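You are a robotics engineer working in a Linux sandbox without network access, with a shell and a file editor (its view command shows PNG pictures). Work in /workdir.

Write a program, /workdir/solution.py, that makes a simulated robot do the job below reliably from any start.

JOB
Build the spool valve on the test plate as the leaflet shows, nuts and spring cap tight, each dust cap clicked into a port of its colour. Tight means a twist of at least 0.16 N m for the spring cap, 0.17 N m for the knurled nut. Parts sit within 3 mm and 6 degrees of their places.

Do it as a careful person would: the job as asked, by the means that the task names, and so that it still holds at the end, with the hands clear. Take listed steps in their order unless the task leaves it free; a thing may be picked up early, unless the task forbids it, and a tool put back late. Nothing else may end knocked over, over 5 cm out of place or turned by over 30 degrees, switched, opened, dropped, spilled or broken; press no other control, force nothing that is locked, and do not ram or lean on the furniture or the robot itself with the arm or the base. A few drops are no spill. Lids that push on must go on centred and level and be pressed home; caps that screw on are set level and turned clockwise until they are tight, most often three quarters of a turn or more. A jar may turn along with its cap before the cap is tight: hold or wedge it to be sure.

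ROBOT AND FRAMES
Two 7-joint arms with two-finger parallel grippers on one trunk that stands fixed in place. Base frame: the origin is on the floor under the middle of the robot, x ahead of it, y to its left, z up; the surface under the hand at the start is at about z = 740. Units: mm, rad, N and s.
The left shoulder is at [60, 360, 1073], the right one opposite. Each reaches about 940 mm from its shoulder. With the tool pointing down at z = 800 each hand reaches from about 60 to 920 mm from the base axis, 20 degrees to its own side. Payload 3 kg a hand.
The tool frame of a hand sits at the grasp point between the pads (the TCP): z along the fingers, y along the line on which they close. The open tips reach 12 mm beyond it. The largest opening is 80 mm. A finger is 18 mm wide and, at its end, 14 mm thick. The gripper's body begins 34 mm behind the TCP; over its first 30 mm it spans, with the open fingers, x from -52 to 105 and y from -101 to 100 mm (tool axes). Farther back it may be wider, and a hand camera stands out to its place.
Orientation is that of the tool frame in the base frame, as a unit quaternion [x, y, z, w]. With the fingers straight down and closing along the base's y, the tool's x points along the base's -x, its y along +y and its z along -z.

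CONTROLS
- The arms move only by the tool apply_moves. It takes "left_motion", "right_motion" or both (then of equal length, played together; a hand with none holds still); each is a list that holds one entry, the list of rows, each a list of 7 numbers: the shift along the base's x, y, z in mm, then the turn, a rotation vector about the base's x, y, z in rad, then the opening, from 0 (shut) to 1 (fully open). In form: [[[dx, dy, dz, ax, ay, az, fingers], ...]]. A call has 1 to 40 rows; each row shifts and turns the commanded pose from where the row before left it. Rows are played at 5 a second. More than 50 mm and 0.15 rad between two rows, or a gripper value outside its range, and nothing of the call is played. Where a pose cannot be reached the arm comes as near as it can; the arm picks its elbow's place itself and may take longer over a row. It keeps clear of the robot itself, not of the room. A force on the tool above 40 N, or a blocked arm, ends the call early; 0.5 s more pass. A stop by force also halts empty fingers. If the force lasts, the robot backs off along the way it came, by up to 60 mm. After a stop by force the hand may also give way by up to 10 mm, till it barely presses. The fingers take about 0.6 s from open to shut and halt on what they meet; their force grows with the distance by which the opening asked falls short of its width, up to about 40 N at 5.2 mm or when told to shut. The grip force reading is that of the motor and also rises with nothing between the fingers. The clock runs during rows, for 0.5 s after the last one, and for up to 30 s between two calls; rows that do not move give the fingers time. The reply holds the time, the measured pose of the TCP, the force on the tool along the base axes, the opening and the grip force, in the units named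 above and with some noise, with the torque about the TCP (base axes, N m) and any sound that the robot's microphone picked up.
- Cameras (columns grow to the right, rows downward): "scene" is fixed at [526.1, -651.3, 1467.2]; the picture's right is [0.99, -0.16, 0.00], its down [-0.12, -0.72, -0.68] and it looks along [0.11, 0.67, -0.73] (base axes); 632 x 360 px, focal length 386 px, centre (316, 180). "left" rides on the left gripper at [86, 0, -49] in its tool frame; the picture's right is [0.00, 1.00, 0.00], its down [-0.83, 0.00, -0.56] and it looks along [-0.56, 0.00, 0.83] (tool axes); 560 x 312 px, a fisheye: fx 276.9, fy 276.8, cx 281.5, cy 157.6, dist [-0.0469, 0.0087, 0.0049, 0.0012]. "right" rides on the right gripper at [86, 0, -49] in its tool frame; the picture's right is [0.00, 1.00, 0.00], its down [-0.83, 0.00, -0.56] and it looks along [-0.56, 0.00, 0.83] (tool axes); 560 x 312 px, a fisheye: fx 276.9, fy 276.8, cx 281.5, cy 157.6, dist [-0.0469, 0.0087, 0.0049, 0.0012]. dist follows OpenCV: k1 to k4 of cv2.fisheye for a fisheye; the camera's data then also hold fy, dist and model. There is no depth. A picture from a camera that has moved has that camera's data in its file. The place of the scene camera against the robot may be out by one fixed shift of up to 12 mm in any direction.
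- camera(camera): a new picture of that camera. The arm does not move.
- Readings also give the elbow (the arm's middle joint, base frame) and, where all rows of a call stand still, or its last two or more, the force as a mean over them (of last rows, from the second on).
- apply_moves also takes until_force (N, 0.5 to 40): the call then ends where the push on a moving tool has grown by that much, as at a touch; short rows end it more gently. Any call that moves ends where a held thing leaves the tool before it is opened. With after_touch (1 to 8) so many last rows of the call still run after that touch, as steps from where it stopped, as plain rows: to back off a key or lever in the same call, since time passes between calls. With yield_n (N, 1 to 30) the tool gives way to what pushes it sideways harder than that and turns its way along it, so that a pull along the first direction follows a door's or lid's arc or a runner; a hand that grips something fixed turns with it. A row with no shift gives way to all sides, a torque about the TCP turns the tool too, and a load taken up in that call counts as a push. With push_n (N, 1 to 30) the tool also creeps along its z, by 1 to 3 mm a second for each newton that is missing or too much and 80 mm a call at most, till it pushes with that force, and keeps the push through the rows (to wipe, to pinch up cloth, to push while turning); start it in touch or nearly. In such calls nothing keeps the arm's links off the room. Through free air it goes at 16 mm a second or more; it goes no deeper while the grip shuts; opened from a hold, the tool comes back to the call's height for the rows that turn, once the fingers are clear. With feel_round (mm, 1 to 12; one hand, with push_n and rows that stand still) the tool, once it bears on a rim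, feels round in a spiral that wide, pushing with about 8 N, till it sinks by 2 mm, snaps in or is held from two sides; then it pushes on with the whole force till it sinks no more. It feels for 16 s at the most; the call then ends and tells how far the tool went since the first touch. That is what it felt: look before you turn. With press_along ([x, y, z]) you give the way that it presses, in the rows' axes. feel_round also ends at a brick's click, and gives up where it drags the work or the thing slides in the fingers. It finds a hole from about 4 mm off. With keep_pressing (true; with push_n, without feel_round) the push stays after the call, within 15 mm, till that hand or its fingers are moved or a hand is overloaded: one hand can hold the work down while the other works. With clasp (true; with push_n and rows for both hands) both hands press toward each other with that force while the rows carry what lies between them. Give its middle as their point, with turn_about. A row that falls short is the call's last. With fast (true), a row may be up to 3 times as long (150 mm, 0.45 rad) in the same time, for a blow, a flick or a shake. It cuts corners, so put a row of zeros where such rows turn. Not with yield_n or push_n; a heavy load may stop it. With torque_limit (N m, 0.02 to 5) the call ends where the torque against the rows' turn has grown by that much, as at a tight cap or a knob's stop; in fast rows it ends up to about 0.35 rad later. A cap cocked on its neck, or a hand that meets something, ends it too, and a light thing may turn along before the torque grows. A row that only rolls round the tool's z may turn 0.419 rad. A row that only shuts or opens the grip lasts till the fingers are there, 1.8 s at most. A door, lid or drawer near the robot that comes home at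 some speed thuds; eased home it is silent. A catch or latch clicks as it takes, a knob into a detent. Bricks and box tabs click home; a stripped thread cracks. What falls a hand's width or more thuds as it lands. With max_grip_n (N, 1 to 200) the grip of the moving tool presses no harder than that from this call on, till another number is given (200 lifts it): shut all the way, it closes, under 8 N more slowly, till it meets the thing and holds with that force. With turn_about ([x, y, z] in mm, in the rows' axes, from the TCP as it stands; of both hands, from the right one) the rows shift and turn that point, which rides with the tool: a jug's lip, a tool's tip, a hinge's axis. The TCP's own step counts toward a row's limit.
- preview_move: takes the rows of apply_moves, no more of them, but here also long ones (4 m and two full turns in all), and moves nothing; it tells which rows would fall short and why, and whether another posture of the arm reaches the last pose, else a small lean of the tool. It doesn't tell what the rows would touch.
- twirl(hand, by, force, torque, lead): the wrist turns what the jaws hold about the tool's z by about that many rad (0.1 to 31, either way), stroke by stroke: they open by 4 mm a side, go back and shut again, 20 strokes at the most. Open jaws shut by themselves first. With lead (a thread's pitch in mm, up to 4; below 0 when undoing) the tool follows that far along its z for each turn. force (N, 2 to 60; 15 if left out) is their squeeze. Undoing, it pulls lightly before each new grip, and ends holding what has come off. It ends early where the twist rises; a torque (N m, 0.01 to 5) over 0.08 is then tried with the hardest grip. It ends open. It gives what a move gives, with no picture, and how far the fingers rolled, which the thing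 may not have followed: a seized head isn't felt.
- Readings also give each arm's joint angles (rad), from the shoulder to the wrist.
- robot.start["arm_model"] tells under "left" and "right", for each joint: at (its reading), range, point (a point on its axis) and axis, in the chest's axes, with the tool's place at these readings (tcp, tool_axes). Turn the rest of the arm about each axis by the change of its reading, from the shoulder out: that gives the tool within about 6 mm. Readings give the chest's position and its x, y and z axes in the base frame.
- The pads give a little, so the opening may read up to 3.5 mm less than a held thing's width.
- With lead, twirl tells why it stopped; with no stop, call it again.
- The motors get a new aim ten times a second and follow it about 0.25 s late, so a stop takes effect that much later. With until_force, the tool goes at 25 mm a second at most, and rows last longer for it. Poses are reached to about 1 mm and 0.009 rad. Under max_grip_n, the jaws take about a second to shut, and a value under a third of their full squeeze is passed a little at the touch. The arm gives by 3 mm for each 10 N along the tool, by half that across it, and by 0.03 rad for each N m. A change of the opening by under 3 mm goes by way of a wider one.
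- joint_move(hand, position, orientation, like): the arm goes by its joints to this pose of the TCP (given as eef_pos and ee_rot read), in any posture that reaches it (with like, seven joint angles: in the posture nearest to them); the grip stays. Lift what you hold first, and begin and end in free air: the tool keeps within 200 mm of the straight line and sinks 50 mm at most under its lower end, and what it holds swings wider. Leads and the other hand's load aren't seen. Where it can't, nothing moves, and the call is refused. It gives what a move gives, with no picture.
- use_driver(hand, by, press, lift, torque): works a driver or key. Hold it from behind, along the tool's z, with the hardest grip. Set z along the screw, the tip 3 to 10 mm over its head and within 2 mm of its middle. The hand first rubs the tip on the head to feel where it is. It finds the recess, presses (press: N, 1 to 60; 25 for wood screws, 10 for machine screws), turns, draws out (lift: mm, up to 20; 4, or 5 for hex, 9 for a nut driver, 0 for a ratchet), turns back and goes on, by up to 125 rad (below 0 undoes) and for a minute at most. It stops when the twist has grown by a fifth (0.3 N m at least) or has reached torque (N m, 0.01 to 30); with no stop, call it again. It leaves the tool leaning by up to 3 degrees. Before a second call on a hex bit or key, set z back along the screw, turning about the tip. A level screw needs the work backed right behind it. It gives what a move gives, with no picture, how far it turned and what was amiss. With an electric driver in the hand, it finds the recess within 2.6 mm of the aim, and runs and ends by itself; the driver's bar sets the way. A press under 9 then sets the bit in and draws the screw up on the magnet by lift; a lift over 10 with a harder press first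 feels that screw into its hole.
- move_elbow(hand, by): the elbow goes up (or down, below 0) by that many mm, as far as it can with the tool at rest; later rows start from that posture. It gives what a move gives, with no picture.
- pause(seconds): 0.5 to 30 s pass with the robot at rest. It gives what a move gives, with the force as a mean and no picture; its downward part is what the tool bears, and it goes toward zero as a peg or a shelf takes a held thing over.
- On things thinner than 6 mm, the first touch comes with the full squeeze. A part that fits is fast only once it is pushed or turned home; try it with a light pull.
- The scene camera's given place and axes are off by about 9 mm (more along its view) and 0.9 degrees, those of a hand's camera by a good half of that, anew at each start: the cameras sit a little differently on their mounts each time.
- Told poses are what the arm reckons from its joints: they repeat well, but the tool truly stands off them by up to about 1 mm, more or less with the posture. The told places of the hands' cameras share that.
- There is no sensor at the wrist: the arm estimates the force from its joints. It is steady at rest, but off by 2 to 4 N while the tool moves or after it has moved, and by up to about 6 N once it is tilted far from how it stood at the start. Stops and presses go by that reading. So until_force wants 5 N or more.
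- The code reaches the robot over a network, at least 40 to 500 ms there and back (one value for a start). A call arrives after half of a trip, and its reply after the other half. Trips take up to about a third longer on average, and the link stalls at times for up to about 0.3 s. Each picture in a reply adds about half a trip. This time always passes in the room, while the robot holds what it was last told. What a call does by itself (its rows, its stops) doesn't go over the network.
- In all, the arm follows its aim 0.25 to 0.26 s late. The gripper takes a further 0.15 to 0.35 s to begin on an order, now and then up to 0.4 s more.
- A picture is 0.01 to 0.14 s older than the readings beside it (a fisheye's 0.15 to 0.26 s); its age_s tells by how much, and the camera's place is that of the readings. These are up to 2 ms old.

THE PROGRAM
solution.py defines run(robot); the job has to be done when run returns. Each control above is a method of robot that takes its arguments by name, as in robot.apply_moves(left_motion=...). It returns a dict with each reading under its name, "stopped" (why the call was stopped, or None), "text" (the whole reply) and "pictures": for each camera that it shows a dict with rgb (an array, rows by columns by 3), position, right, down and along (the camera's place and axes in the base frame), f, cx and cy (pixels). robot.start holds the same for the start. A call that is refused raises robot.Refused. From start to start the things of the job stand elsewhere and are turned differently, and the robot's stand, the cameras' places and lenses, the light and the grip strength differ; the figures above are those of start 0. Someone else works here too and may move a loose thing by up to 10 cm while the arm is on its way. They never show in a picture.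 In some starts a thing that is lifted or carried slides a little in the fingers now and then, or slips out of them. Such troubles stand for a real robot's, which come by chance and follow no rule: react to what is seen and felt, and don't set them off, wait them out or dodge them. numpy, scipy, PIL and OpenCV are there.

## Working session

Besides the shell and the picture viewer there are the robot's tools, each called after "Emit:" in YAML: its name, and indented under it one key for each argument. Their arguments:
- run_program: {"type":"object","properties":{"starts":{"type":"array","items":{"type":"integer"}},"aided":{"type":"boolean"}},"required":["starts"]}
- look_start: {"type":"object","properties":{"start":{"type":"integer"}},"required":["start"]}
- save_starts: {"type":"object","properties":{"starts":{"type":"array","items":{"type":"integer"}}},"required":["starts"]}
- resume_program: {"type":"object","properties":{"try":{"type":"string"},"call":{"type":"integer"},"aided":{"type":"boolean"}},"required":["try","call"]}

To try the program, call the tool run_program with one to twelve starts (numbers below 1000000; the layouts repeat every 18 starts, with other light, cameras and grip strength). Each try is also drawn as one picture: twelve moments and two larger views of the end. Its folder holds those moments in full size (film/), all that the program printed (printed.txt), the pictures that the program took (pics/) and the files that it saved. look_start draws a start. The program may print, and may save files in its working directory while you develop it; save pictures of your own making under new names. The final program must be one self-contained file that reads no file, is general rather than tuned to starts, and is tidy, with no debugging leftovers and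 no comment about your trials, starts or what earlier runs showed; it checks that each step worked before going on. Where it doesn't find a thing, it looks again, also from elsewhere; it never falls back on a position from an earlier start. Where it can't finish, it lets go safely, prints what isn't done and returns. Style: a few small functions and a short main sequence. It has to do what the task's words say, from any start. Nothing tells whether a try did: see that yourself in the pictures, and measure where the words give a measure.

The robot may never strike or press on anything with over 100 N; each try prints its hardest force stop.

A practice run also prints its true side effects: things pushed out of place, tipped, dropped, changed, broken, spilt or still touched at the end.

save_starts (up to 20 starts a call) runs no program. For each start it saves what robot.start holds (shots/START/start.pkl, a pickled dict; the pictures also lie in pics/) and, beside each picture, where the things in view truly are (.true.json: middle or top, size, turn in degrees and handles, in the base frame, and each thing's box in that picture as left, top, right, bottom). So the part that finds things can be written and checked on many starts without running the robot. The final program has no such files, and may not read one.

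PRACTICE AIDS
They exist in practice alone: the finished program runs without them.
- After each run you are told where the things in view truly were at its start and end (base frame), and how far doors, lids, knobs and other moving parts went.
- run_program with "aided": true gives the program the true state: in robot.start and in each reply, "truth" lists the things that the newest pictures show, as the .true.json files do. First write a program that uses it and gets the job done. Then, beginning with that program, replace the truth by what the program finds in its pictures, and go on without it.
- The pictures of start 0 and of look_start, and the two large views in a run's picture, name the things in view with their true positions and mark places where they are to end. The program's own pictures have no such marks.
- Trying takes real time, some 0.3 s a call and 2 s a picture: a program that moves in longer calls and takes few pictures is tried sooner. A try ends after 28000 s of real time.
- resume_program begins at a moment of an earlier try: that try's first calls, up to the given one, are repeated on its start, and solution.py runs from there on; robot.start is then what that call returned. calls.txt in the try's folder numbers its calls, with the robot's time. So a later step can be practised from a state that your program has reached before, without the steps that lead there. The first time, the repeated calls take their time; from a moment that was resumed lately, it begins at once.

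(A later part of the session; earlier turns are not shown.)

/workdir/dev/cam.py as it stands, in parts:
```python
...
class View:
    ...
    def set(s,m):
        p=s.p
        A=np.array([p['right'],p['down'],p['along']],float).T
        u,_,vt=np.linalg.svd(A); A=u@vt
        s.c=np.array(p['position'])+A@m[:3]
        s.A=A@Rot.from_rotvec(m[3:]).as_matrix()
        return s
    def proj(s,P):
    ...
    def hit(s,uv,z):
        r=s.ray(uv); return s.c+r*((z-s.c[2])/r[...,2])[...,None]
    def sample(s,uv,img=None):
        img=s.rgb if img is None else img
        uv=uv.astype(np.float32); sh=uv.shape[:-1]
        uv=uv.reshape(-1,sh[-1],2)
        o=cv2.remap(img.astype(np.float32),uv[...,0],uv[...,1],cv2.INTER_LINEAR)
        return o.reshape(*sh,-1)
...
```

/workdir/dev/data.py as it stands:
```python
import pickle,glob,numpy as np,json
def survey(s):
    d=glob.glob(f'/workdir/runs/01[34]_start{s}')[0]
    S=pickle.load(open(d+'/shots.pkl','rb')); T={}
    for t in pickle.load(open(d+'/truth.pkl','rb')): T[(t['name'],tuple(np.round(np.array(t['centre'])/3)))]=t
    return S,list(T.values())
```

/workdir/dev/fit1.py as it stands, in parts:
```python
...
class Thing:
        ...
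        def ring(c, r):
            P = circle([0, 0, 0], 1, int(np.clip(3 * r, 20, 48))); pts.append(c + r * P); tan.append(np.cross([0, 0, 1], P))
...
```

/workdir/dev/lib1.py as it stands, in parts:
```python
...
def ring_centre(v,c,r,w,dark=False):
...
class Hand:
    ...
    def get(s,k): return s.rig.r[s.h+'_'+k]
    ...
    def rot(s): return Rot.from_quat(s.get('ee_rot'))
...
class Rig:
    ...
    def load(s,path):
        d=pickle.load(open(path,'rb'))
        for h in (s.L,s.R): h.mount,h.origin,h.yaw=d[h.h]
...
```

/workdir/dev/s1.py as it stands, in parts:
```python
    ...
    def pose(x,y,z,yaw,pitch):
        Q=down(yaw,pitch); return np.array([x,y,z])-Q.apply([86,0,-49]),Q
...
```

View /workdir/pics/m0.png

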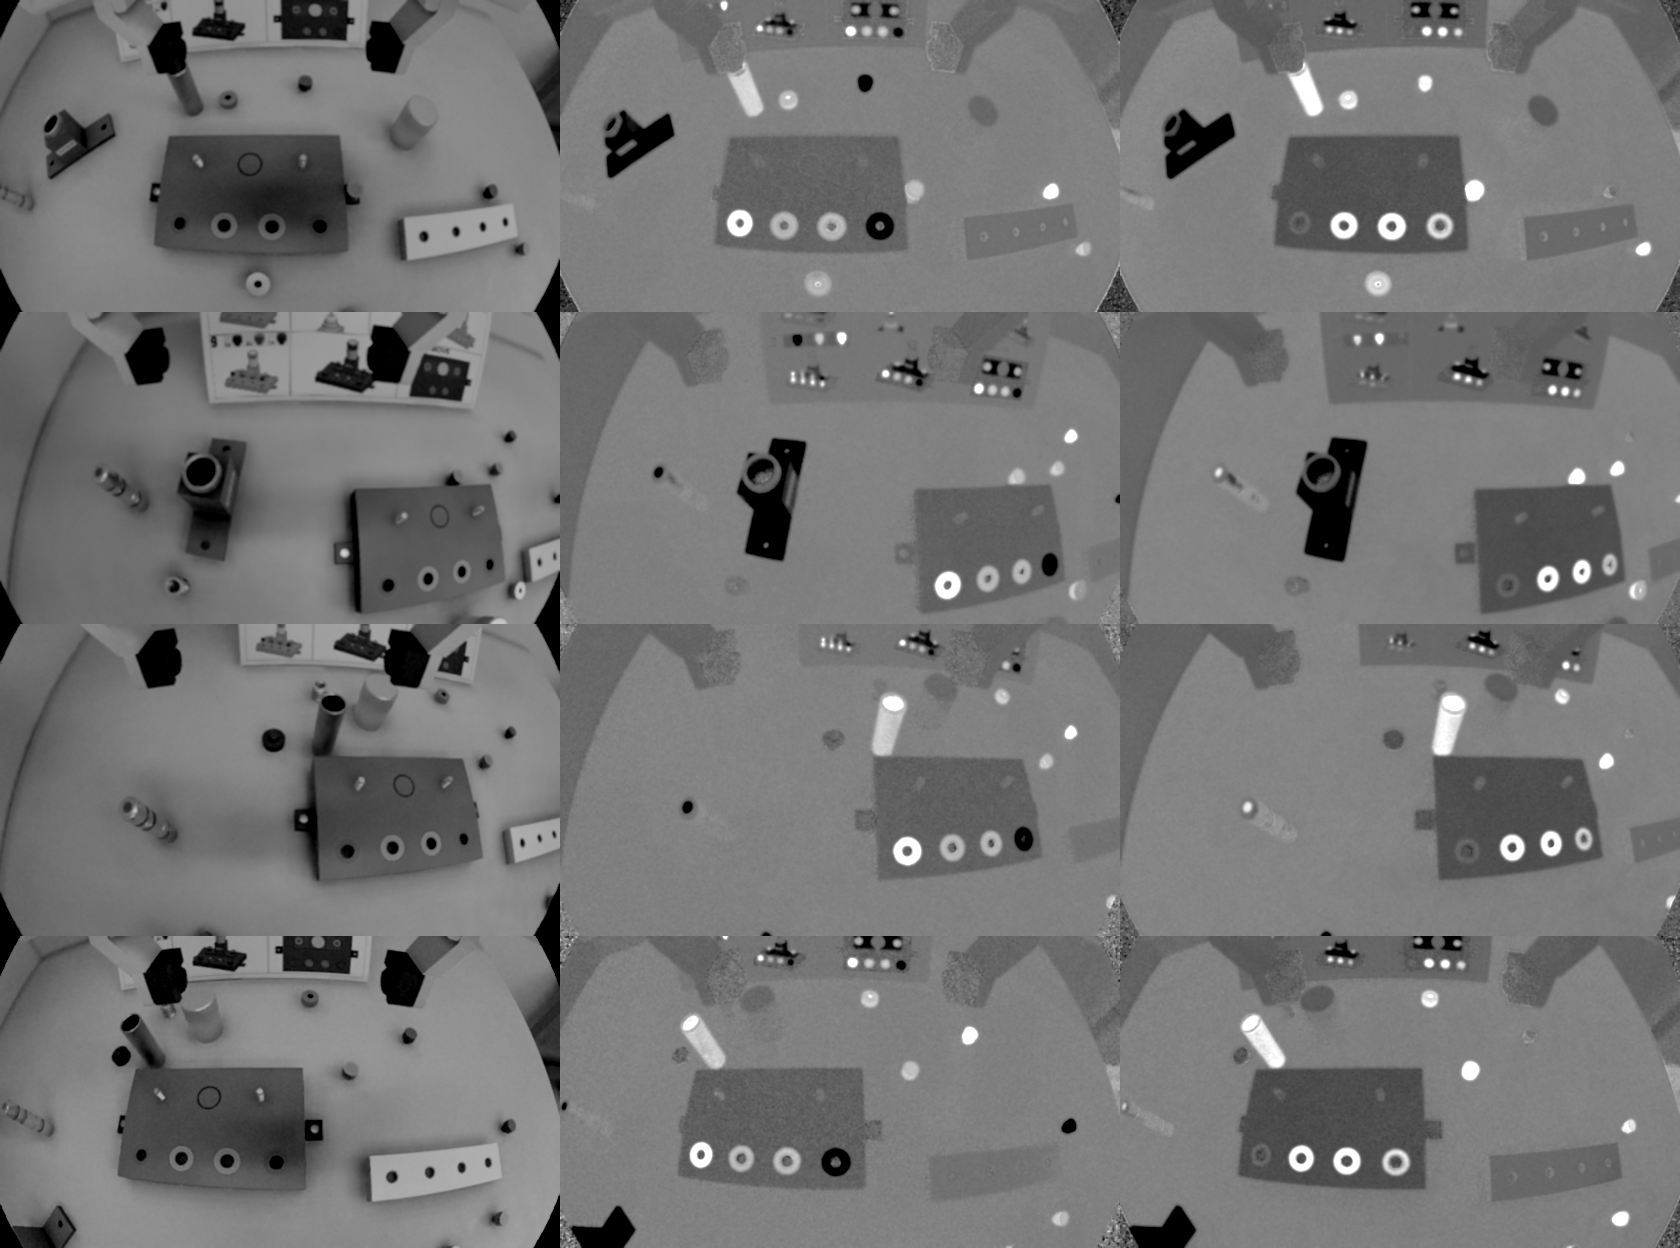

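```bash
cd /workdir; cat > dev/c2.py <<'EOF'
import sys; sys.path.insert(0,'dev')
exec(open('dev/cam.py').read()); exec(open('dev/lib1.py').read()); exec(open('dev/fit1.py').read())
from data import *; from mont import mont
def inside(uv): return (uv>3).all(-1)&(uv<[556,308]).all(-1)
M=np.array([[-70,75,0],[-70,25,0],[-70,-25,0],[-70,-75,0.]])
cal={}
for s in range(18):
    VF=pickle.load(open(f'/tmp/f{s}.pkl','rb')); S,T=survey(s)
    for h in ('left','right'):
        vs=[]
        for p,f in VF:
            if p['hand']==h: v=View(p); v.f=f; vs.append(v)
        obs=[];org=[]
        for v in vs:
            m=((np.hypot(v.f[...,1],v.f[...,2]+.1)>.4)).astype(np.uint8)
            cs,hi=cv2.findContours(m,cv2.RETR_CCOMP,cv2.CHAIN_APPROX_NONE); b=[]
            for c,hh in zip(cs,hi[0]):
                if hh[3]<0 and len(c)>20 and hh[2]>=0:
                    P=v.hit(c[:,0].astype(float),765); ce=(P.max(0)+P.min(0))/2; r=np.linalg.norm(P-ce,axis=1)
                    if r.std()<1.2 and 11.5<r.mean()<16 and 560<ce[0]<720: b.append(ce)
            v.b=sorted(b,key=lambda o:-o[1])
            if len(b)==4 and 140<v.b[0][1]-v.b[3][1]<160: org.append(np.mean(b,0)+[70,0,0])
        if not org: print(s,h,'none'); continue
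        o=np.mean(org,0)
        for v in vs:
            for k in range(4):
                for c in v.b:
                    if np.linalg.norm(c-o-M[k])<14: obs.append((v,k,ring_centre(v,c,13.4,2.5)))
        def res(x):
            for v in vs: v.set(x[:6]*[1,1,1,.01,.01,.01])
            return np.concatenate([v.proj(x[6:9]+Rot.from_euler('z',x[9],degrees=True).apply(M[k]))-uv for v,k,uv in obs]+[x[:6]*[.1,.1,.1,.5,.5,.5],[(x[8]-765)*.3]])
        f=least_squares(res,np.r_[np.zeros(6),o,0],loss='soft_l1',f_scale=.5); print(s,h[0],len(obs),f.x,f.fun[:-7].std().round(2)); cal[s,h]=f.x
pickle.dump(cal,open('/tmp/cal.pkl','wb'))
st={}
Z={'valve body':[30,50],'bronze sleeve':[20,44,60],'passed spool':[20,50,70],'spring seat':[10],'coil spring':[6,13,20],'spring cap':[20,40],'knurled nut':[8],'red dust cap':[16],'yellow dust cap':[16],'green dust cap':[16],'plug holder':[20]}
for s in range(18):
    VF=pickle.load(open(f'/tmp/f{s}.pkl','rb')); S,T=survey(s)
    for p,f in VF:
        if (s,p['hand']) not in cal: continue
        x=cal[s,p['hand']]; v=View(p,x[:6]*[1,1,1,.01,.01,.01])
        def add(n,P):
            uv=v.proj(P)
            if inside(uv) and uv[1]<235 and np.linalg.norm(P-v.c)<450: st.setdefault(n,[]).append(v.sample(uv[None,None],f)[0,0])
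        for t in T:
            c=np.array([*t['centre'][:2],740.])
            for z in Z.get(t['name'],[]): add(t['name'],c+[0,0,z])
            if t['name']=='spring cap': add('captop',c+[0,0,69])
            if t['name']=='passed spool': add('dot',c+[0,0,100])
            if t['name']=='knurled nut':
                for d in (8,-8): add('nuttop',c+[0,d,16])
            if t['name']=='leaflet':
                for d in (-150,0,150): add('leaf',c+Rot.from_euler('z',t['yaw']+90,degrees=True).apply([-92,d,6]))
        for k in range(4): add('ring%d'%k,x[6:9]+M[k]+[0,10.5,0])
        add('plate',x[6:9]+[-35,40,0]); add('table',np.array([400,100,740.]))
for k,a in st.items():
    a=np.array(a); print(f'{k:16s}',len(a),*[np.percentile(a[:,i],[5,25,50,75,95]) for i in range(3)])
EOF
python3 dev/c2.py
```

```text
0 l 10 [ -0.12   0.91  -2.21   0.26   1.49  -0.18 650.58 -29.38 764.76   0.05] 0.11
0 r 16 [ -5.81  -0.77  -0.02  -0.33   0.61  -0.94 649.4  -33.58 764.98   0.04] 0.09
1 l 11 [  0.01  -0.26   0.51   0.62  -0.16  -0.63 652.97  21.64 765.06   0.03] 0.06
1 r 13 [ -0.04   0.4   -0.95  -0.59  -0.63  -0.07 653.47  18.42 764.87   0.17] 0.22
2 l 9 [  0.07   1.72  -6.11   0.43   0.35  -1.32 652.71 -32.45 764.53   0.03] 0.06
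2 r 14 [  0.     1.1   -2.86  -0.14  -0.04   0.1  648.99 -29.02 764.7    0.01] 0.09
3 l 13 [ -1.2    2.21  -3.47   0.04   0.84  -0.04 650.67  18.58 764.6   -0.02] 0.1
3 r 12 [  0.01  -1.99   7.61  -0.28   0.81   0.13 651.18  20.69 765.53   0.16] 0.16
4 l 6 [  0.01   0.79  -1.86   0.06   0.03  -0.37 702.29 -27.25 764.79   0.26] 0.03
4 r 14 [ -2.63   1.29   0.71  -0.37   0.23  -0.4  700.26 -30.17 764.99   0.09] 0.11
5 l 9 [  0.05  -1.29   3.57   0.29   0.43   0.26 700.85 -32.07 765.36   0.1 ] 0.04
5 r 16 [  3.05  -0.56  -0.26  -0.17   0.38  -0.18 703.22 -29.46 765.02  -0.07] 0.33
6 l 10 [  0.01   0.4   -0.87  -0.15  -0.14  -0.45 696.47 -32.52 764.89   0.18] 0.34
6 r 13 [ -0.11   1.7   -4.71   0.33  -0.13  -0.17 709.38 -32.15 764.57  -0.06] 0.1
7 l 8 [  0.    -2.12   9.27  -0.07   0.01  -0.08 700.83 -81.61 765.57   0.  ] 0.08
7 r 16 [ -2.41   1.8    4.91  -0.55   0.54   0.31 701.25 -79.57 765.25   0.03] 0.1
8 l 20 [  0.27  -0.81  -7.34  -0.51  -1.     1.04 700.01 169.92 764.34   0.07] 0.09
8 r 8 [ -0.04  -0.99   2.28  -0.1   -0.37  -0.74 701.12 170.72 765.26   0.06] 0.19
9 l 12 [ -0.09   1.29  -3.24  -0.46   0.24   0.16 652.66  24.56 764.66   0.03] 0.05
9 r 10 [  0.04  -0.01   0.02  -0.56   0.06   0.03 652.59  14.7  765.     0.13] 0.06
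10 l 10 [ -0.03  -1.28   3.25   0.41   0.77  -0.11 700.1   23.79 765.34   0.15] 0.11
10 r 13 [  0.    -1.13   2.9   -0.15   0.87  -0.14 709.07  17.56 765.29   0.14] 0.36
11 l 7 [ -0.    -1.08   2.62  -0.01   0.29  -0.5  649.92 -31.   765.29  -0.05] 0.1
11 r 14 [  0.     0.26  -0.47  -0.53  -0.8    0.21 649.85 -35.58 764.95   0.09] 0.06
12 l 5 [  0.     1.91  -6.51  -0.44  -0.09  -0.32 701.85 -82.46 764.5    0.23] 0.04
12 r 14 [  0.12  -2.7  -11.04  -0.59   0.15  -0.24 701.24 -80.14 764.69   0.09] 0.12
13 l 4 [ -0.01  -1.38   3.65   0.12   0.38   0.16 750.88 -75.1  765.37   0.21] 0.08
13 r 11 [  0.01  -0.39   0.94  -0.68  -0.72   0.28 740.98 -78.7  765.11  -0.06] 0.08
14 l 6 [ -0.04  -0.11   0.26   0.87  -0.04  -0.93 650.74 -83.82 765.03  -0.04] 0.07
14 r 18 [ -0.9   -6.48 -11.56   0.26   0.07   0.67 649.65 -80.18 764.88  -0.  ] 0.1
15 l 6 [ -0.02  -1.01   2.32  -0.34   1.3    0.29 744.79 -82.39 765.26   0.05] 0.07
15 r 16 [ -0.79  -1.67   3.86   0.54  -0.82   0.9  750.35 -79.44 765.36   0.02] 0.25
16 l 9 [ -0.01  -2.03   7.72   0.57   0.24  -0.64 700.04 -29.93 765.54  -0.03] 0.08
16 r 13 [ -0.38   1.87  -4.72  -0.69   0.75  -0.06 694.61 -29.43 764.57   0.04] 0.12
17 l 7 [ -0.    -0.1    0.22  -0.1   -0.24   0.06 647.81 -76.53 765.03  -0.06] 0.07
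17 r 18 [ -1.38   0.76  -2.62   0.12  -0.12   0.62 650.01 -81.74 764.65  -0.08] 0.2
bronze sleeve    231 [-1.22 -0.62 -0.54 -0.48 -0.4 ] [0.14 0.19 0.21 0.21 0.23] [0.27 0.39 0.45 0.46 0.48]
passed spool     238 [-0.68 -0.47 -0.34 -0.25 -0.12] [-0.    0.02  0.02  0.03  0.04] [-0.01  0.05  0.06  0.07  0.1 ]
table            54 [-0.1  -0.03  0.07  0.12  0.18] [-0.    0.    0.    0.01  0.01] [-0.01 -0.    0.    0.01  0.02]
coil spring      240 [-1.58 -0.66 -0.26 -0.07  0.12] [-0.04 -0.03 -0.02 -0.01  0.01] [-0.09 -0.07 -0.06 -0.03  0.01]
knurled nut      145 [-1.47 -0.54 -0.34 -0.16  0.25] [0.04 0.14 0.15 0.17 0.25] [0.19 0.28 0.31 0.34 0.51]
nuttop           287 [-0.61 -0.35 -0.19  0.02  0.33] [0.02 0.11 0.14 0.15 0.18] [0.05 0.23 0.28 0.31 0.37]
green dust cap   73 [-0.9  -0.59 -0.54 -0.5  -0.41] [-0.87 -0.83 -0.79 -0.69 -0.58] [0.29 0.33 0.38 0.4  0.43]
plug holder      103 [0.21 0.26 0.3  0.34 0.4 ] [-0.04 -0.04 -0.04 -0.04 -0.03] [-0.09 -0.08 -0.07 -0.07 -0.07]
ring0            93 [-0.58 -0.5  -0.46 -0.39 -0.28] [0.51 0.67 0.75 0.78 0.83] [-0.12 -0.11 -0.1  -0.09 -0.07]
ring1            85 [-0.23 -0.15 -0.11 -0.05  0.03] [0.1  0.12 0.13 0.14 0.15] [0.41 0.56 0.67 0.72 0.78]
ring2            89 [-0.26 -0.15 -0.1  -0.05  0.02] [0.1  0.12 0.13 0.14 0.16] [0.42 0.56 0.64 0.72 0.81]
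ring3            94 [-0.67 -0.53 -0.48 -0.4  -0.33] [-0.7  -0.66 -0.61 -0.57 -0.51] [0.18 0.23 0.26 0.29 0.32]
plate            73 [-0.57 -0.5  -0.45 -0.39 -0.27] [-0.09 -0.09 -0.08 -0.08 -0.07] [-0.19 -0.18 -0.17 -0.17 -0.16]
valve body       139 [-1.94 -0.96 -0.77 -0.65 -0.09] [-0.59 -0.44 -0.33 -0.11 -0.02] [-0.67 -0.6  -0.51 -0.27 -0.09]
dot              73 [-0.67 -0.53 -0.42 -0.3  -0.1 ] [-0.76 -0.61 -0.5  -0.32 -0.09] [0.   0.12 0.24 0.29 0.36]
leaf             56 [-0.01  0.06  0.1   0.14  0.19] [-0.03 -0.03 -0.03 -0.02 -0.01] [-0.09 -0.08 -0.08 -0.07 -0.06]
spring seat      78 [-1.79 -1.38 -1.17 -0.97 -0.66] [-0.09 -0.07 -0.06 -0.06 -0.04] [-0.16 -0.15 -0.14 -0.13 -0.11]
spring cap       121 [-0.44 -0.33 -0.26 -0.06  0.21] [-0.06 -0.05 -0.02 -0.01 -0.  ] [-0.14 -0.11 -0.02 -0.01  0.01]
captop           50 [-0.15 -0.04  0.06  0.13  0.48] [-0.07 -0.06 -0.06 -0.06 -0.05] [-0.15 -0.14 -0.13 -0.12 -0.11]
red dust cap     75 [-0.84 -0.62 -0.57 -0.5  -0.35] [0.58 0.85 0.91 0.96 1.01] [-0.08 -0.06 -0.05 -0.03 -0.  ]
yellow dust cap  133 [-0.74 -0.31 -0.24 -0.16 -0.03] [0.12 0.15 0.16 0.16 0.2 ] [0.58 0.84 0.95 1.05 1.18]
```

```bash
mkdir -p /workdir/src; cd /workdir; cat > src/a_shapes.py <<'EOF'
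"""Build the spool valve on its test plate, with two arms and their hand cameras.

Lengths are in mm, yaw and pitch in degrees. The origin of a part is the middle of its foot; that of
the plate is the valve's axis on its top face, with the ports on the side of negative x.
"""
import itertools
from collections import namedtuple

import cv2
import numpy as np
from scipy.optimize import least_squares
from scipy.spatial.transform import Rotation as Rot

TABLE = 740.0
AREA = np.array([[310, -530], [910, 490]])
UP = np.array([0.0, 0.0, 1.0])
RNG = np.random.default_rng(0)


class Trouble(Exception):
    """A step did not work."""


# ---------------------------------------------------------------- shapes

Solid = namedtuple('Solid', 'round mid half')
Kind = namedtuple('Kind', 'solids rings colour grip', defaults=(None,))


def cylinder(r, z0, z1, x=0, y=0):
    return Solid(True, np.array([x, y, (z0 + z1) / 2]), np.array([r, r, (z1 - z0) / 2]))


def box(x0, x1, y0, y1, z0, z1):
    low, high = np.sort([[x0, y0, z0], [x1, y1, z1]], axis=0)
    return Solid(False, (low + high) / 2, (high - low) / 2)


PORTS = [('red', 75), ('yellow', 25), ('yellow', -25), ('green', -75)]
PORT_X, STUD_Y = -70, 58
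DUST_CAP = [cylinder(9.7, 9, 22), cylinder(5.7, 0, 9)]

# Rings are further round edges (x, y, z, r); grip is the height of the TCP over the foot.
KINDS = {
    'plate': Kind([box(-97.4, 37.4, -104.7, 104.7, -25, 0), box(-41, -19, -127, 127, -25, -19)]
                  + [cylinder(4, 0, 19, 0, y) for y in (STUD_Y, -STUD_Y)]
                  + [cylinder(5, -19, -16, -30, y) for y in (116, -116)],
                  [(PORT_X, y, 0, 13.45) for _, y in PORTS], 'slate'),
    'leaflet': Kind([box(0, 2, -210, 210, 0, 328)], [], 'paper'),
    'holder': Kind([box(-25, 25, -100, 100, 0, 20)], [], 'white'),
    'body': Kind([box(-22, 22, -22, 22, 8, 68), box(-22, 22, -72, 72, 0, 8), cylinder(17.7, 68, 77.5)],
                 [(0, STUD_Y, 8, 4.3), (0, -STUD_Y, 8, 4.3), (0, 0, 78, 14.5)], 'blue', 60),
    'nut': Kind([cylinder(12.2, 4, 16), cylinder(9, 0, 4)], [(0, 0, 16, 4.2)], 'brass', 17.5),
    'sleeve': Kind([cylinder(13.8, 0.5, 87.5)], [(0, 0, 88, 11.5)], 'bronze', 88),
    'spool': Kind([cylinder(11, 1, 99)], [(0, 0, 100, 5)], 'polished', 101),
    'seat': Kind([cylinder(14.4, 0, 11), cylinder(6.3, 11, 18.5)], [], 'black', 14.5),
    'spring': Kind([cylinder(9.9, 0.5, 25.7)], [(0, 0, 26, 7)], 'wire', 22),
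    'cap': Kind([cylinder(21.7, 45, 68), cylinder(21, 0, 45)], [], 'matt', 62),
    'red': Kind(DUST_CAP, [], 'red', 25),
    'yellow': Kind(DUST_CAP, [], 'yellow', 25),
    'green': Kind(DUST_CAP, [], 'green', 25),
}


def turned(yaw, pitch=0):
    return Rot.from_euler('ZY', np.stack(np.broadcast_arrays(yaw, pitch), -1), degrees=True)


def circle(n):
    a = np.arange(n) * 2 * np.pi / n
    return np.stack([np.cos(a), np.sin(a), 0 * a], -1)


def skin(solid, gap):
    """Points all over the surface of a solid, about gap apart."""
    counts = np.ceil(2 * solid.half / gap).astype(int) + 1
    grid = np.stack(np.meshgrid(*[np.linspace(-1, 1, n) for n in counts]), -1).reshape(-1, 3)
    grid = grid[np.abs(grid).max(1) == 1]
    if solid.round:
        grid[:, :2] *= (np.abs(grid[:, :2]).max(1) / (np.hypot(*grid.T[:2]) + 1e-9))[:, None]
    return solid.mid + grid * solid.half


class Thing:
    """Solids at a place."""

    def __init__(self, kind, pos, rot=Rot.identity(), solids=None):
        self.kind, self.pos, self.rot = kind, np.array(pos, float), rot
        self.solids = solids or KINDS[kind].solids
        self.axes = rot.as_matrix()
        self.height = max(s.mid[2] + s.half[2] for s in self.solids)
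        self.width = 2 * self.solids[0].half[0]
        self.middle = self.world(UP * self.height / 2)
        self.upright = self.axes[2, 2] > 0.9
        self.yaw = np.degrees(np.arctan2(-self.axes[0, 1], self.axes[1, 1]))

    def world(self, points):
        return np.asarray(points, float) @ self.axes.T + self.pos

    def local(self, points):
        return (points - self.pos) @ self.axes

    def skin(self, gap=8):
        return self.world(np.vstack([skin(s, gap) for s in self.solids]))

    def distance(self, points):
        """Distance of the points from the surface, below 0 inside."""
        points, least = self.local(points), np.inf
        for s in self.solids:
            x, y, z = np.moveaxis(np.abs(points - s.mid), -1, 0)
            side = [np.hypot(x, y) - s.half[0]] if s.round else [x - s.half[0], y - s.half[1]]
            d = np.array(side + [z - s.half[2]])
            least = np.minimum(least, np.sqrt((np.maximum(d, 0) ** 2).sum(0)) + np.minimum(d.max(0), 0))
        return least

    def outline(self, eye):
        """Points on the edges that are seen from the eye, and the edges' directions."""
        lines, rings = [], [(np.array(ring[:3]), ring[3]) for ring in KINDS[self.kind].rings]
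        for s in self.solids:
            up, to_eye = UP * s.half[2], self.local(eye) - s.mid
            if s.round:
                rings += [(s.mid + up, s.half[0]), (s.mid - up, s.half[0])]
                aside = np.arccos(min(1, s.half[0] / np.hypot(*to_eye[:2])))
                for a in np.arctan2(to_eye[1], to_eye[0]) + np.array([aside, -aside]):
                    lines.append((s.mid + s.half * [np.cos(a), np.sin(a), 0], up))
            else:
                for k, signs in itertools.product(range(3), itertools.product((1, -1), repeat=2)):
                    lines.append((s.mid + s.half * np.insert(signs, k, 0), s.half * np.eye(3)[k]))
        points, ways = [], []
        for mid, half in lines:
            n = int(np.clip(np.linalg.norm(half), 2, 24))
            points.append(mid + np.outer((2 * np.arange(n) + 1) / n - 1, half))
            ways.append(np.tile(half / np.linalg.norm(half), (n, 1)))
        for mid, r in rings:
            unit = circle(int(np.clip(3 * r, 16, 44)))
            points.append(mid + r * unit)
            ways.append(np.cross(UP, unit))
        points, ways = self.world(np.vstack(points)), np.vstack(ways) @ self.axes.T
        seen = ~hidden(points, eye, [self], -0.15)
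        return points[seen], ways[seen]


def hidden(points, eye, things, margin=1.0):
    """Whether the line from each point to the eye runs through one of the things."""
    length = np.linalg.norm(eye - points, axis=1)
    ways = (eye - points) / length[:, None]
    blocked = np.zeros(len(points), bool)
    for thing in things:
        along, todo = np.full(len(points), 0.7 + 2 * max(margin, 0)), np.flatnonzero(~blocked)
        for _ in range(30):
            d = thing.distance(points[todo] + ways[todo] * along[todo, None])
            blocked[todo[d < margin]] = True
            along[todo] += np.maximum(d, 1.5)
            todo = todo[(d >= margin) & (along[todo] < length[todo])]
            if not len(todo):
                break
    return blocked


def fingers(opening):
    """The solids of the two fingers, in the tool frame."""
    w = opening / 2
    return [box(-x, x, side * (w + y0), side * (w + y1), z0, z1) for side in (1, -1)
            for x, y0, y1, z0, z1 in ((9, 0, 14, -7, 12), (10, 2, 22, -20, -7), (11, 8, 28, -36, -20))]
EOF
cat > src/b_vision.py <<'EOF'


# ---------------------------------------------------------------- vision

# Middle and spread of log brightness, log(red / green) and log(green / blue), against the table's.
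COLOURS = {
    'slate': ([-0.55, -0.08, -0.17], [0.50, 0.05, 0.06]), 'paper': ([0.05, -0.03, -0.08], [0.35, 0.05, 0.045]),
    'white': ([0.32, -0.04, -0.08], [0.28, 0.05, 0.05]), 'blue': ([-0.80, -0.42, -0.56], [0.90, 0.28, 0.28]),
    'brass': ([-0.25, 0.15, 0.30], [0.80, 0.08, 0.14]), 'bronze': ([-0.65, 0.21, 0.44], [0.70, 0.10, 0.15]),
    'black': ([-1.30, -0.06, -0.14], [0.55, 0.08, 0.10]), 'polished': ([-0.40, 0.02, 0.07], [0.45, 0.05, 0.05]),
    'wire': ([-0.40, -0.03, -0.07], [0.90, 0.05, 0.05]), 'matt': ([0.05, -0.06, -0.13], [0.50, 0.05, 0.06]),
    'red': ([-0.55, 0.85, -0.06], [0.80, 0.38, 0.20]), 'yellow': ([-0.25, 0.16, 0.92], [0.80, 0.14, 0.38]),
    'green': ([-0.50, -0.68, 0.33], [0.80, 0.38, 0.25]), 'table': ([0.00, 0.00, 0.00], [0.70, 0.04, 0.05]),
}


class View:
    """A picture of a hand's fisheye camera."""

    def __init__(self, picture, arm, opening):
        self.picture, self.arm, self.cache = picture, arm, {}
        self.fingers = Thing('fingers', arm.pose.pos, arm.pose.rot, fingers(opening))
        log = np.log(cv2.GaussianBlur(picture['rgb'].astype(np.float32), (0, 0), 0.6) + 8)
        self.tones = np.dstack([log.mean(2), log[..., 0] - log[..., 1], log[..., 1] - log[..., 2]])
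        self.size = np.array(log.shape[1::-1])
        self.mount(arm.mount)

    def mount(self, error):
        """Set the camera's place to the told one, corrected by a shift and a turn in its own axes."""
        u, _, v = np.linalg.svd(np.array([self.picture[k] for k in ('right', 'down', 'along')]).T)
        self.eye = self.picture['position'] + u @ v @ error[:3]
        self.axes = u @ v @ Rot.from_rotvec(error[3:]).as_matrix()

    def project(self, points):
        p = self.picture
        x, y, z = np.moveaxis(((points - self.eye) @ self.axes).astype(points.dtype), -1, 0)
        r = np.sqrt(x * x + y * y) + 1e-6
        angle = np.arctan2(r, z)
        k, a2 = [float(k) for k in p['dist']], angle * angle
        scale = angle * (1 + a2 * (k[0] + a2 * (k[1] + a2 * (k[2] + a2 * k[3])))) / r
        return np.stack([float(p['f']) * scale * x + float(p['cx']), float(p['fy']) * scale * y + float(p['cy'])], -1)

    def within(self, pixels):
        return ((pixels > 3) & (pixels < self.size - 4)).all(-1) & (np.hypot(*(pixels - self.size / 2).T).T < 285)

    def likeness(self, colour):
        """How much each pixel is of that colour, from 0 to 1."""
        if colour not in self.cache:
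            middle, spread = np.float32(COLOURS[colour])
            self.cache[colour] = 1 / (1 + (((self.tones - self.arm.tone - middle) / spread) ** 2).sum(2) ** 3)
        return self.cache[colour]

    def slopes(self, blur):
        if blur not in self.cache:
            smooth = cv2.GaussianBlur(self.tones, (0, 0), blur)
            self.cache[blur] = [cv2.Sobel(smooth, -1, *way, ksize=1) * blur for way in ((1, 0), (0, 1))]
        return self.cache[blur]

    def free(self, things):
        """1 for the pixels that show neither the fingers nor any of the things, else 0."""
        mask = np.zeros(self.tones.shape[:2], np.uint8)
        for thing in [self.fingers, *things]:
            for s in thing.solids:
                outer = s._replace(half=s.half + 1.5)
                pixels = self.project(thing.world(skin(outer, max(6, s.half.max() / 6))))
                cv2.fillConvexPoly(mask, cv2.convexHull(np.round(pixels).astype(np.int32)), 1)
        seen = self.within(np.stack(np.meshgrid(*map(np.arange, self.size)), -1))
        return np.float32(seen & (mask == 0))


def sample(image, pixels):
    return cv2.remap(image, pixels.astype(np.float32), None, cv2.INTER_LINEAR)


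def probes(kind):
    """Lists of points of a thing, each with the colour to be seen there and a weight."""
    thing, colour = Thing(kind, [0, 0, 0]), KINDS[kind].colour
    r, top = thing.width / 2, thing.height
    inner = np.array([[0, 0, z * top] for z in (0.2, 0.4, 0.6, 0.8, 0.95)])
    outer = np.vstack([circle(4) * (r + 7) + UP * top * 0.9, circle(5) * (r + 7) + UP * top * 0.3])
    if kind == 'plate':
        ports = [(circle(4) * 10.5 + [PORT_X, y, 0], name, 0.2) for name, y in PORTS]
        return ports + [(np.array([[x, y, 0] for x in (-90, -45, 25) for y in (-92, 0, 92)]), colour, 0.4)]
    if kind == 'leaflet':
        rim = [[0, y, 6] for y in range(-200, 201, 50)] + [[0, y, z] for y in (-203, 203) for z in (30, 60)]
        beyond = [[-7, y, 5] for y in range(-200, 201, 50)] + [[0, y, z] for y in (-220, 220) for z in (0, 8, 16)]
        return [(np.array(rim), colour, 1), (np.array(beyond), 'table', 1), (np.array(beyond), None, -1)]
    if kind in ('holder', 'body'):
        flat = thing.solids[kind == 'body']
        plan = np.array([[x, y, 1] for x in (-1, 1) for y in (-1, -0.4, 0.4, 1)])
        inner = np.vstack([inner[1:4], flat.mid + plan * (flat.half - [7, 7, 0])])
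        outer = flat.mid + np.vstack([plan * (flat.half + [9, -7, 0]), [[0, s * (flat.half[1] + 9), 0] for s in (1, -1)]])
    elif kind == 'cap':
        inner = np.vstack([circle(5) * 14 + UP * top, UP * top])
    elif kind == 'spool':
        return [(inner[:4], colour, 0.5), (outer, colour, -0.4), (UP[None] * 100, 'green', 0.6)]
    elif kind != 'sleeve':
        grip = thing.solids[0]
        inner = np.vstack([grip.mid + circle(5) * r * 0.6, grip.mid + UP * grip.half * [[0.6], [-0.6]]])
    return [(inner, colour, 1), (outer, colour, -0.7)]


def colour_score(kind, places, axes, views, masks):
    """How well the colours of the pictures suit the thing at each of these poses."""
    score = 0
    for points, colour, weight in probes(kind):
        points = np.float32(points @ axes.transpose(0, 2, 1) + places[:, None])
        alike, seen = 0, 0
        for view, mask in zip(views, masks):
            image = np.dstack([view.likeness(colour) * mask if colour else mask, mask])
            trust = np.minimum(1, 300 / np.linalg.norm(places - view.eye, axis=1)) ** 2
            found = sample(image, view.project(points)).mean(1) * trust[:, None]
            alike, seen = alike + found[:, 0], seen + found[:, 1]
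        score = score + weight * alike / (seen + 0.04 * len(views) * (weight > 0) + 0.01)
    return score


def edge_score(thing, views, others, blur):
    """A function that tells how well the pictures' edges suit the thing, after each of many small motions."""
    edges = []
    for view in views:
        points, ways = thing.outline(view.eye)
        pixels = view.project(points)
        across = (view.project(points + 0.1 * ways) - pixels)[:, ::-1] * [1, -1]
        seen = view.within(pixels) & ~hidden(points, view.eye, [view.fingers, *others])
        if seen.sum() > 8:
            across = across[seen] / (np.linalg.norm(across[seen], axis=1, keepdims=True) + 1e-9)
            edges.append((view, points[seen] - thing.middle, np.float32(across)))

    def score(shifts, turns):
        found = []
        for view, points, across in edges:
            pixels = view.project(np.float32(points @ turns.transpose(0, 2, 1) + (thing.middle + shifts)[:, None]))
            dx, dy = (sample(image, pixels) for image in view.slopes(blur))
            slope = np.linalg.norm(dx * across[:, :1] + dy * across[:, 1:], axis=2)
            found.append(slope / (slope + 0.15))
        return np.hstack(found).mean(1) if found else np.zeros(len(shifts))
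    return score


def motions(shift=(0, 0, 0), turn=(0, 0, 0), axes=np.eye(3)):
    """Rows of shift and turn along these axes: the motions that a fit may try, each by about that much."""
    rows = np.zeros((6, 6))
    rows[:3, :3], rows[3:, 3:] = (axes * shift).T, (axes * np.radians(turn)).T
    return rows[rows.any(1)]


def fit(thing, views, moves, others=(), blurs=(2, 1.2, 0.7)):
    """Move the thing till its edges lie on those of the pictures; gives it and the score."""
    others = [t for t in others if t.distance(thing.middle) < 300]
    count, spread = len(moves), np.eye(len(moves))
    sizes = np.linalg.norm(moves * np.repeat([1, max(thing.height, np.ptp(thing.skin(), axis=0).max()) / 2], 3), axis=1)
    for blur in blurs:
        score, mean = edge_score(thing, views, others, blur), np.zeros(count)
        for step in range(5):
            tries = np.vstack([mean, RNG.multivariate_normal(mean, spread, (40 if step else 80) * count)])
            motion = tries @ moves
            scores = score(motion[:, :3], Rot.from_rotvec(motion[:, 3:]).as_matrix())
            best = tries[np.argsort(-scores)[:6 * count]]
            spread = 0.5 * np.cov(best.T) + 0.5 * (best - mean).T @ (best - mean) / len(best)
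            mean = best[:3 * count].mean(0)
        shift, turn = (mean @ moves)[:3], Rot.from_rotvec((mean @ moves)[3:])
        thing = Thing(thing.kind, thing.middle + shift + turn.apply(thing.pos - thing.middle), turn * thing.rot)
        spread = 2 * spread + np.diag(np.minimum(1, 0.3 * blur / sizes) ** 2)
    return thing, scores.max()


def rests(kind):
    """The ways a thing can rest on the table, as its pitch and the height of its origin."""
    thing = Thing(kind, [0, 0, 0])
    fixed = {'plate': [(0, 25)], 'holder': [(0, 0)], 'leaflet': [(36, 1)]}
    overturned = [] if kind in ('sleeve', 'spring', 'spool') else [(180, thing.height)]
    return fixed.get(kind, [(0, 0), (90, thing.width / 2)] + overturned)


def ground(places, known):
    """The height of what a thing would stand on at these places."""
    heights = np.full(len(places), TABLE)
    for thing in known:
        if thing.kind in ('plate', 'holder'):
            for s in thing.solids:
                over = (np.abs(thing.local(places) - s.mid)[:, :2] < s.half[:2] + (3 if s.round else 0)).all(1)
                heights = np.maximum(heights, over * thing.world(s.mid + s.half * UP)[2])
    return heights


def guesses(kind, rest, views, masks, known, area, count=3):
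    """The few distinct poses in the area that suit the colours best, as (score, thing)."""
    pitch, lift = rest
    half = UP * Thing(kind, [0, 0, 0]).height / 2

    def rate(spots):
        axes = turned(spots[:, 2], pitch).as_matrix()
        places = spots * [1, 1, 0] - (axes @ half) * [1, 1, 0] * (pitch == 90)
        places[:, 2] = ground(spots, known) + lift
        return colour_score(kind, places, axes, views, masks), places

    turn = 30 if kind == 'leaflet' else 180
    low, high = np.c_[area, [-turn, turn]]
    spots = RNG.uniform(low, high, (int(np.clip(np.prod((high - low)[:2]) / 40, 400, 15000)), 3))
    spots, found = spots[np.argsort(-rate(spots)[0])], []
    while len(found) < count and len(spots):
        best = spots[0]
        spots = spots[np.linalg.norm((spots - best)[:, :2], axis=1) > 30]
        for size in np.array([12, 8, 5, 3, 1.5]) * (2 if kind in ('plate', 'leaflet', 'holder') else 1):
            near = np.vstack([best, best + RNG.normal(0, 1, (150, 3)) * [size, size, size * (3 if pitch == 90 else 0.7)]])
            scores, places = rate(near)
            best = near[scores.argmax()]
        found.append((scores.max(), Thing(kind, places[scores.argmax()], turned(best[2], pitch))))
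    return sorted(found, key=lambda pair: -pair[0])
EOF
cat > dev/off.py <<'EOF'
import sys,time; sys.path.insert(0,'/workdir/dev')
exec(open('/workdir/src/a_shapes.py').read()); exec(open('/workdir/src/b_vision.py').read())
from data import *; from mont import mont
import types,os
np.set_printoptions(precision=2, suppress=True, linewidth=170)
NAMES={'valve body':'body','bronze sleeve':'sleeve','passed spool':'spool','spring seat':'seat','coil spring':'spring','spring cap':'cap','knurled nut':'nut','red dust cap':'red','yellow dust cap':'yellow','green dust cap':'green','plug holder':'holder','leaflet':'leaflet'}
PL={s:np.array([round(x[6]/50)*50+.5,round((x[7]+30)/50)*50-30,765.]) for (s,h),x in pickle.load(open('/tmp/cal.pkl','rb')).items()}
def mkview(p,arm):
    arm.pose=types.SimpleNamespace(pos=np.array(p['tcp']),rot=Rot.from_quat(p['quat'])); return View(p,arm,p['width'])
def table_tone(views):
    G=np.stack(np.meshgrid(np.arange(380,800,10.),np.arange(-450,420,10.),[740.]),-1).reshape(1,-1,3)
    return np.median(np.vstack([sample(v.tones,v.project(G))[v.within(v.project(G))] for v in views]),0)
def load(s,cal=True):
    S,T=survey(s); arms={h:types.SimpleNamespace(mount=np.zeros(6),name=h) for h in ('left','right')}
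    V=[mkview(p,arms[p['hand']]) for p in S]
    for a in arms.values(): a.tone=table_tone([v for v in V if v.arm is a])
    if cal:
        C=pickle.load(open('/workdir/dev/offcal.pkl','rb'))
        for v in V: v.mount(C[s,v.arm.name])
    return V,T
def truth_thing(t):
    k=NAMES[t['name']]; c=np.array(t['centre'])
    if k=='leaflet': return Thing(k,c+turned(t['yaw']+90).apply([-96.5,0,-132]),turned(t['yaw']+90,36))
    return Thing(k,c-UP*t['size'][2]/2,turned(t['yaw']+90))
def draw(v,things):
    im=v.picture['rgb'].copy()
    for t in things:
        for p in v.project(t.outline(v.eye)[0]):
            if v.within(p): im[int(round(p[1])),int(round(p[0]))]=(255,0,255)
    return im[::-1,::-1]
EOF
cat > dev/o1.py <<'EOF'
exec(open('/workdir/dev/off.py').read())
def ring_pixel(view,centre):
    a=np.arange(-26,26.1,.4); X,Y=np.meshgrid(a,a); P=centre+np.dstack([X,Y,0*X]); uv=view.project(P)
    t=sample(view.tones,uv)-view.arm.tone-[0,-.08,-.17]; patch=np.float32(np.hypot(t[...,1],t[...,2]))
    r=np.hypot(X,Y)[24:-24,24:-24]; T=np.float32(np.clip(13.45-r,-.5,.5)); M=np.float32((r>10.3)&(r<16.4))
    S=np.nan_to_num(cv2.matchTemplate(patch,T,cv2.TM_CCOEFF_NORMED,mask=M)); j,i=np.unravel_index(S.argmax(),S.shape)
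    if S.max()<.85 or min(i,j)<1 or max(i,j)>47 or not view.within(uv[j+24:j+107,i+24:i+107]).all(): return None
    w=np.maximum(S-S.max()+.04,0); d=np.array([(w*X[41:90,41:90]).sum(),(w*Y[41:90,41:90]).sum(),0])/w.sum()
    return view.project(centre+d)
C={}
for s in range(18):
    V,T=load(s,False); t0=time.time()
    g=guesses('plate',(0,25),V,[v.free([]) for v in V],[],AREA)
    print(s,[(round(float(a),2),(b.pos-PL[s]).round(),round(b.yaw)) for a,b in g],round(time.time()-t0,1),end=' ')
    for h in ('left','right'):
        vs=[v for v in V if v.arm.name==h]; obs=[]
        for v in vs:
            for _,y in PORTS:
                c=PL[s]+[-70,y,0]; uv=ring_pixel(v,c)
                if uv is not None: obs.append((v,c,uv))
        def res(x):
            for v in vs: v.mount(x*[1,1,1,.01,.01,.01])
            return np.concatenate([v.project(c)-uv for v,c,uv in obs]+[x*[.1,.1,.1,.5,.5,.5]])
        f=least_squares(res,np.zeros(6),loss='soft_l1',f_scale=.5); C[s,h]=f.x*[1,1,1,.01,.01,.01]; print(len(obs),f.fun[:-6].std().round(2),end=' ')
    print()
pickle.dump(C,open('/workdir/dev/offcal.pkl','wb'))
EOF
cp /tmp/cal.pkl dev/cal18.pkl; sed -i 's#/tmp/cal.pkl#/workdir/dev/cal18.pkl#' dev/off.py; python3 dev/o1.py
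```

```text
0 [(0.77, array([ 0., -1.,  0.]), 0), (0.77, array([-0., -2.,  0.]), 0), (0.37, array([-35.,  21.,   0.]), 22)] 1.1 12 0.1 13 0.1 
1 [(0.85, array([3., 1., 0.]), 0), (0.83, array([2., 1., 0.]), 0), (0.33, array([-60., -47.,   0.]), -65)] 1.2 18 0.22 10 0.07 
2 [(0.78, array([-2.,  0.,  0.]), 0), (0.77, array([-1., -1.,  0.]), -1), (0.76, array([-2., -2.,  0.]), -2)] 1.1 14 0.06 16 0.07 
3 [(0.82, array([-1., -0.,  0.]), 0), (0.82, array([-1.,  0.,  0.]), 0), (0.34, array([-126.,  -24.,    0.]), -157)] 1.1 18 0.23 12 0.08 
4 [(0.78, array([-1.,  1.,  0.]), -1), (0.78, array([-2.,  2.,  0.]), 0), (0.42, array([-141.,    4.,    0.]), 179)] 1.1 14 0.1 18 0.14 
5 [(0.78, array([ 2., -5.,  0.]), 0), (0.78, array([ 3., -4.,  0.]), 0), (0.77, array([ 2., -5.,  0.]), 0)] 1.1 10 0.13 16 0.34 
6 [(0.53, array([ 9., -3.,  0.]), 0), (0.32, array([  2., -67.,   0.]), -14), (0.3, array([-61.,  -2.,   0.]), 179)] 1.1 13 0.08 9 0.19 
7 [(0.72, array([-3.,  1.,  0.]), 1), (0.71, array([-4.,  0.,  0.]), 0), (0.36, array([-65.,  -5.,   0.]), -179)] 1.0 5 0.07 22 0.19 
8 [(0.67, array([2., 7., 0.]), 1), (0.67, array([2., 7., 0.]), 1), (0.66, array([3., 7., 0.]), 0)] 1.1 21 0.17 7 0.04 
9 [(0.6, array([1., 4., 0.]), 0), (0.6, array([1., 5., 0.]), 0), (0.29, array([-168.,   48.,    0.]), -115)] 1.1 18 0.26 12 0.06 
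10 [(0.67, array([ 9., -2.,  0.]), 1), (0.37, array([-130.,   -8.,    0.]), -179), (0.34, array([-86., -48.,   0.]), -90)] 1.0 16 0.17 5 0.05 
11 [(0.87, array([-3., -3.,  0.]), 0), (0.85, array([-1., -4.,  0.]), -1), (0.39, array([-54., -28.,   0.]), -32)] 1.0 15 0.11 13 0.06 
12 [(0.53, array([ 4., -2.,  0.]), 0), (0.53, array([ 4., -1.,  0.]), 1), (0.53, array([ 4., -2.,  0.]), 0)] 1.2 8 0.09 14 0.13 
13 [(0.54, array([-11.,   4.,   0.]), 0), (0.53, array([-10.,   5.,   0.]), 0), (0.29, array([-71.,  -2.,   0.]), -178)] 1.0 8 0.31 0 nan 
14 [(0.62, array([ 3., -4.,  0.]), -1), (0.37, array([-130.,   -2.,    0.]), -180), (0.32, array([-85.,  44.,   0.]), 90)] 1.2 11 0.1 12 0.17 
15 [(0.57, array([2., 5., 0.]), 0), (0.34, array([-67.,  -4.,   0.]), -179), (0.28, array([-93.,  49.,   0.]), 90)] 1.0 4 0.09 12 0.16 
16 [(0.52, array([-8., -5.,  0.]), -2), (0.52, array([-7., -3.,  0.]), 0), (0.51, array([-8., -4.,  0.]), -2)] 1.0 10 0.21 6 0.05 
17 [(0.78, array([-1., -1.,  0.]), 0), (0.44, array([-140.,   -2.,    0.]), 180), (0.35, array([-67.,   1.,   0.]), 180)] 1.0 14 0.05 18 0.23 
numpy/_core/_methods.py:222: RuntimeWarning: Degrees of freedom <= 0 for slice
  ret = _var(a, axis=axis, dtype=dtype, out=out, ddof=ddof,
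numpy/_core/_methods.py:180: RuntimeWarning: invalid value encountered in divide
  arrmean = um.true_divide(arrmean, div, out=arrmean,
numpy/_core/_methods.py:214: RuntimeWarning: invalid value encountered in scalar divide
  ret = ret.dtype.type(ret / rcount)
```

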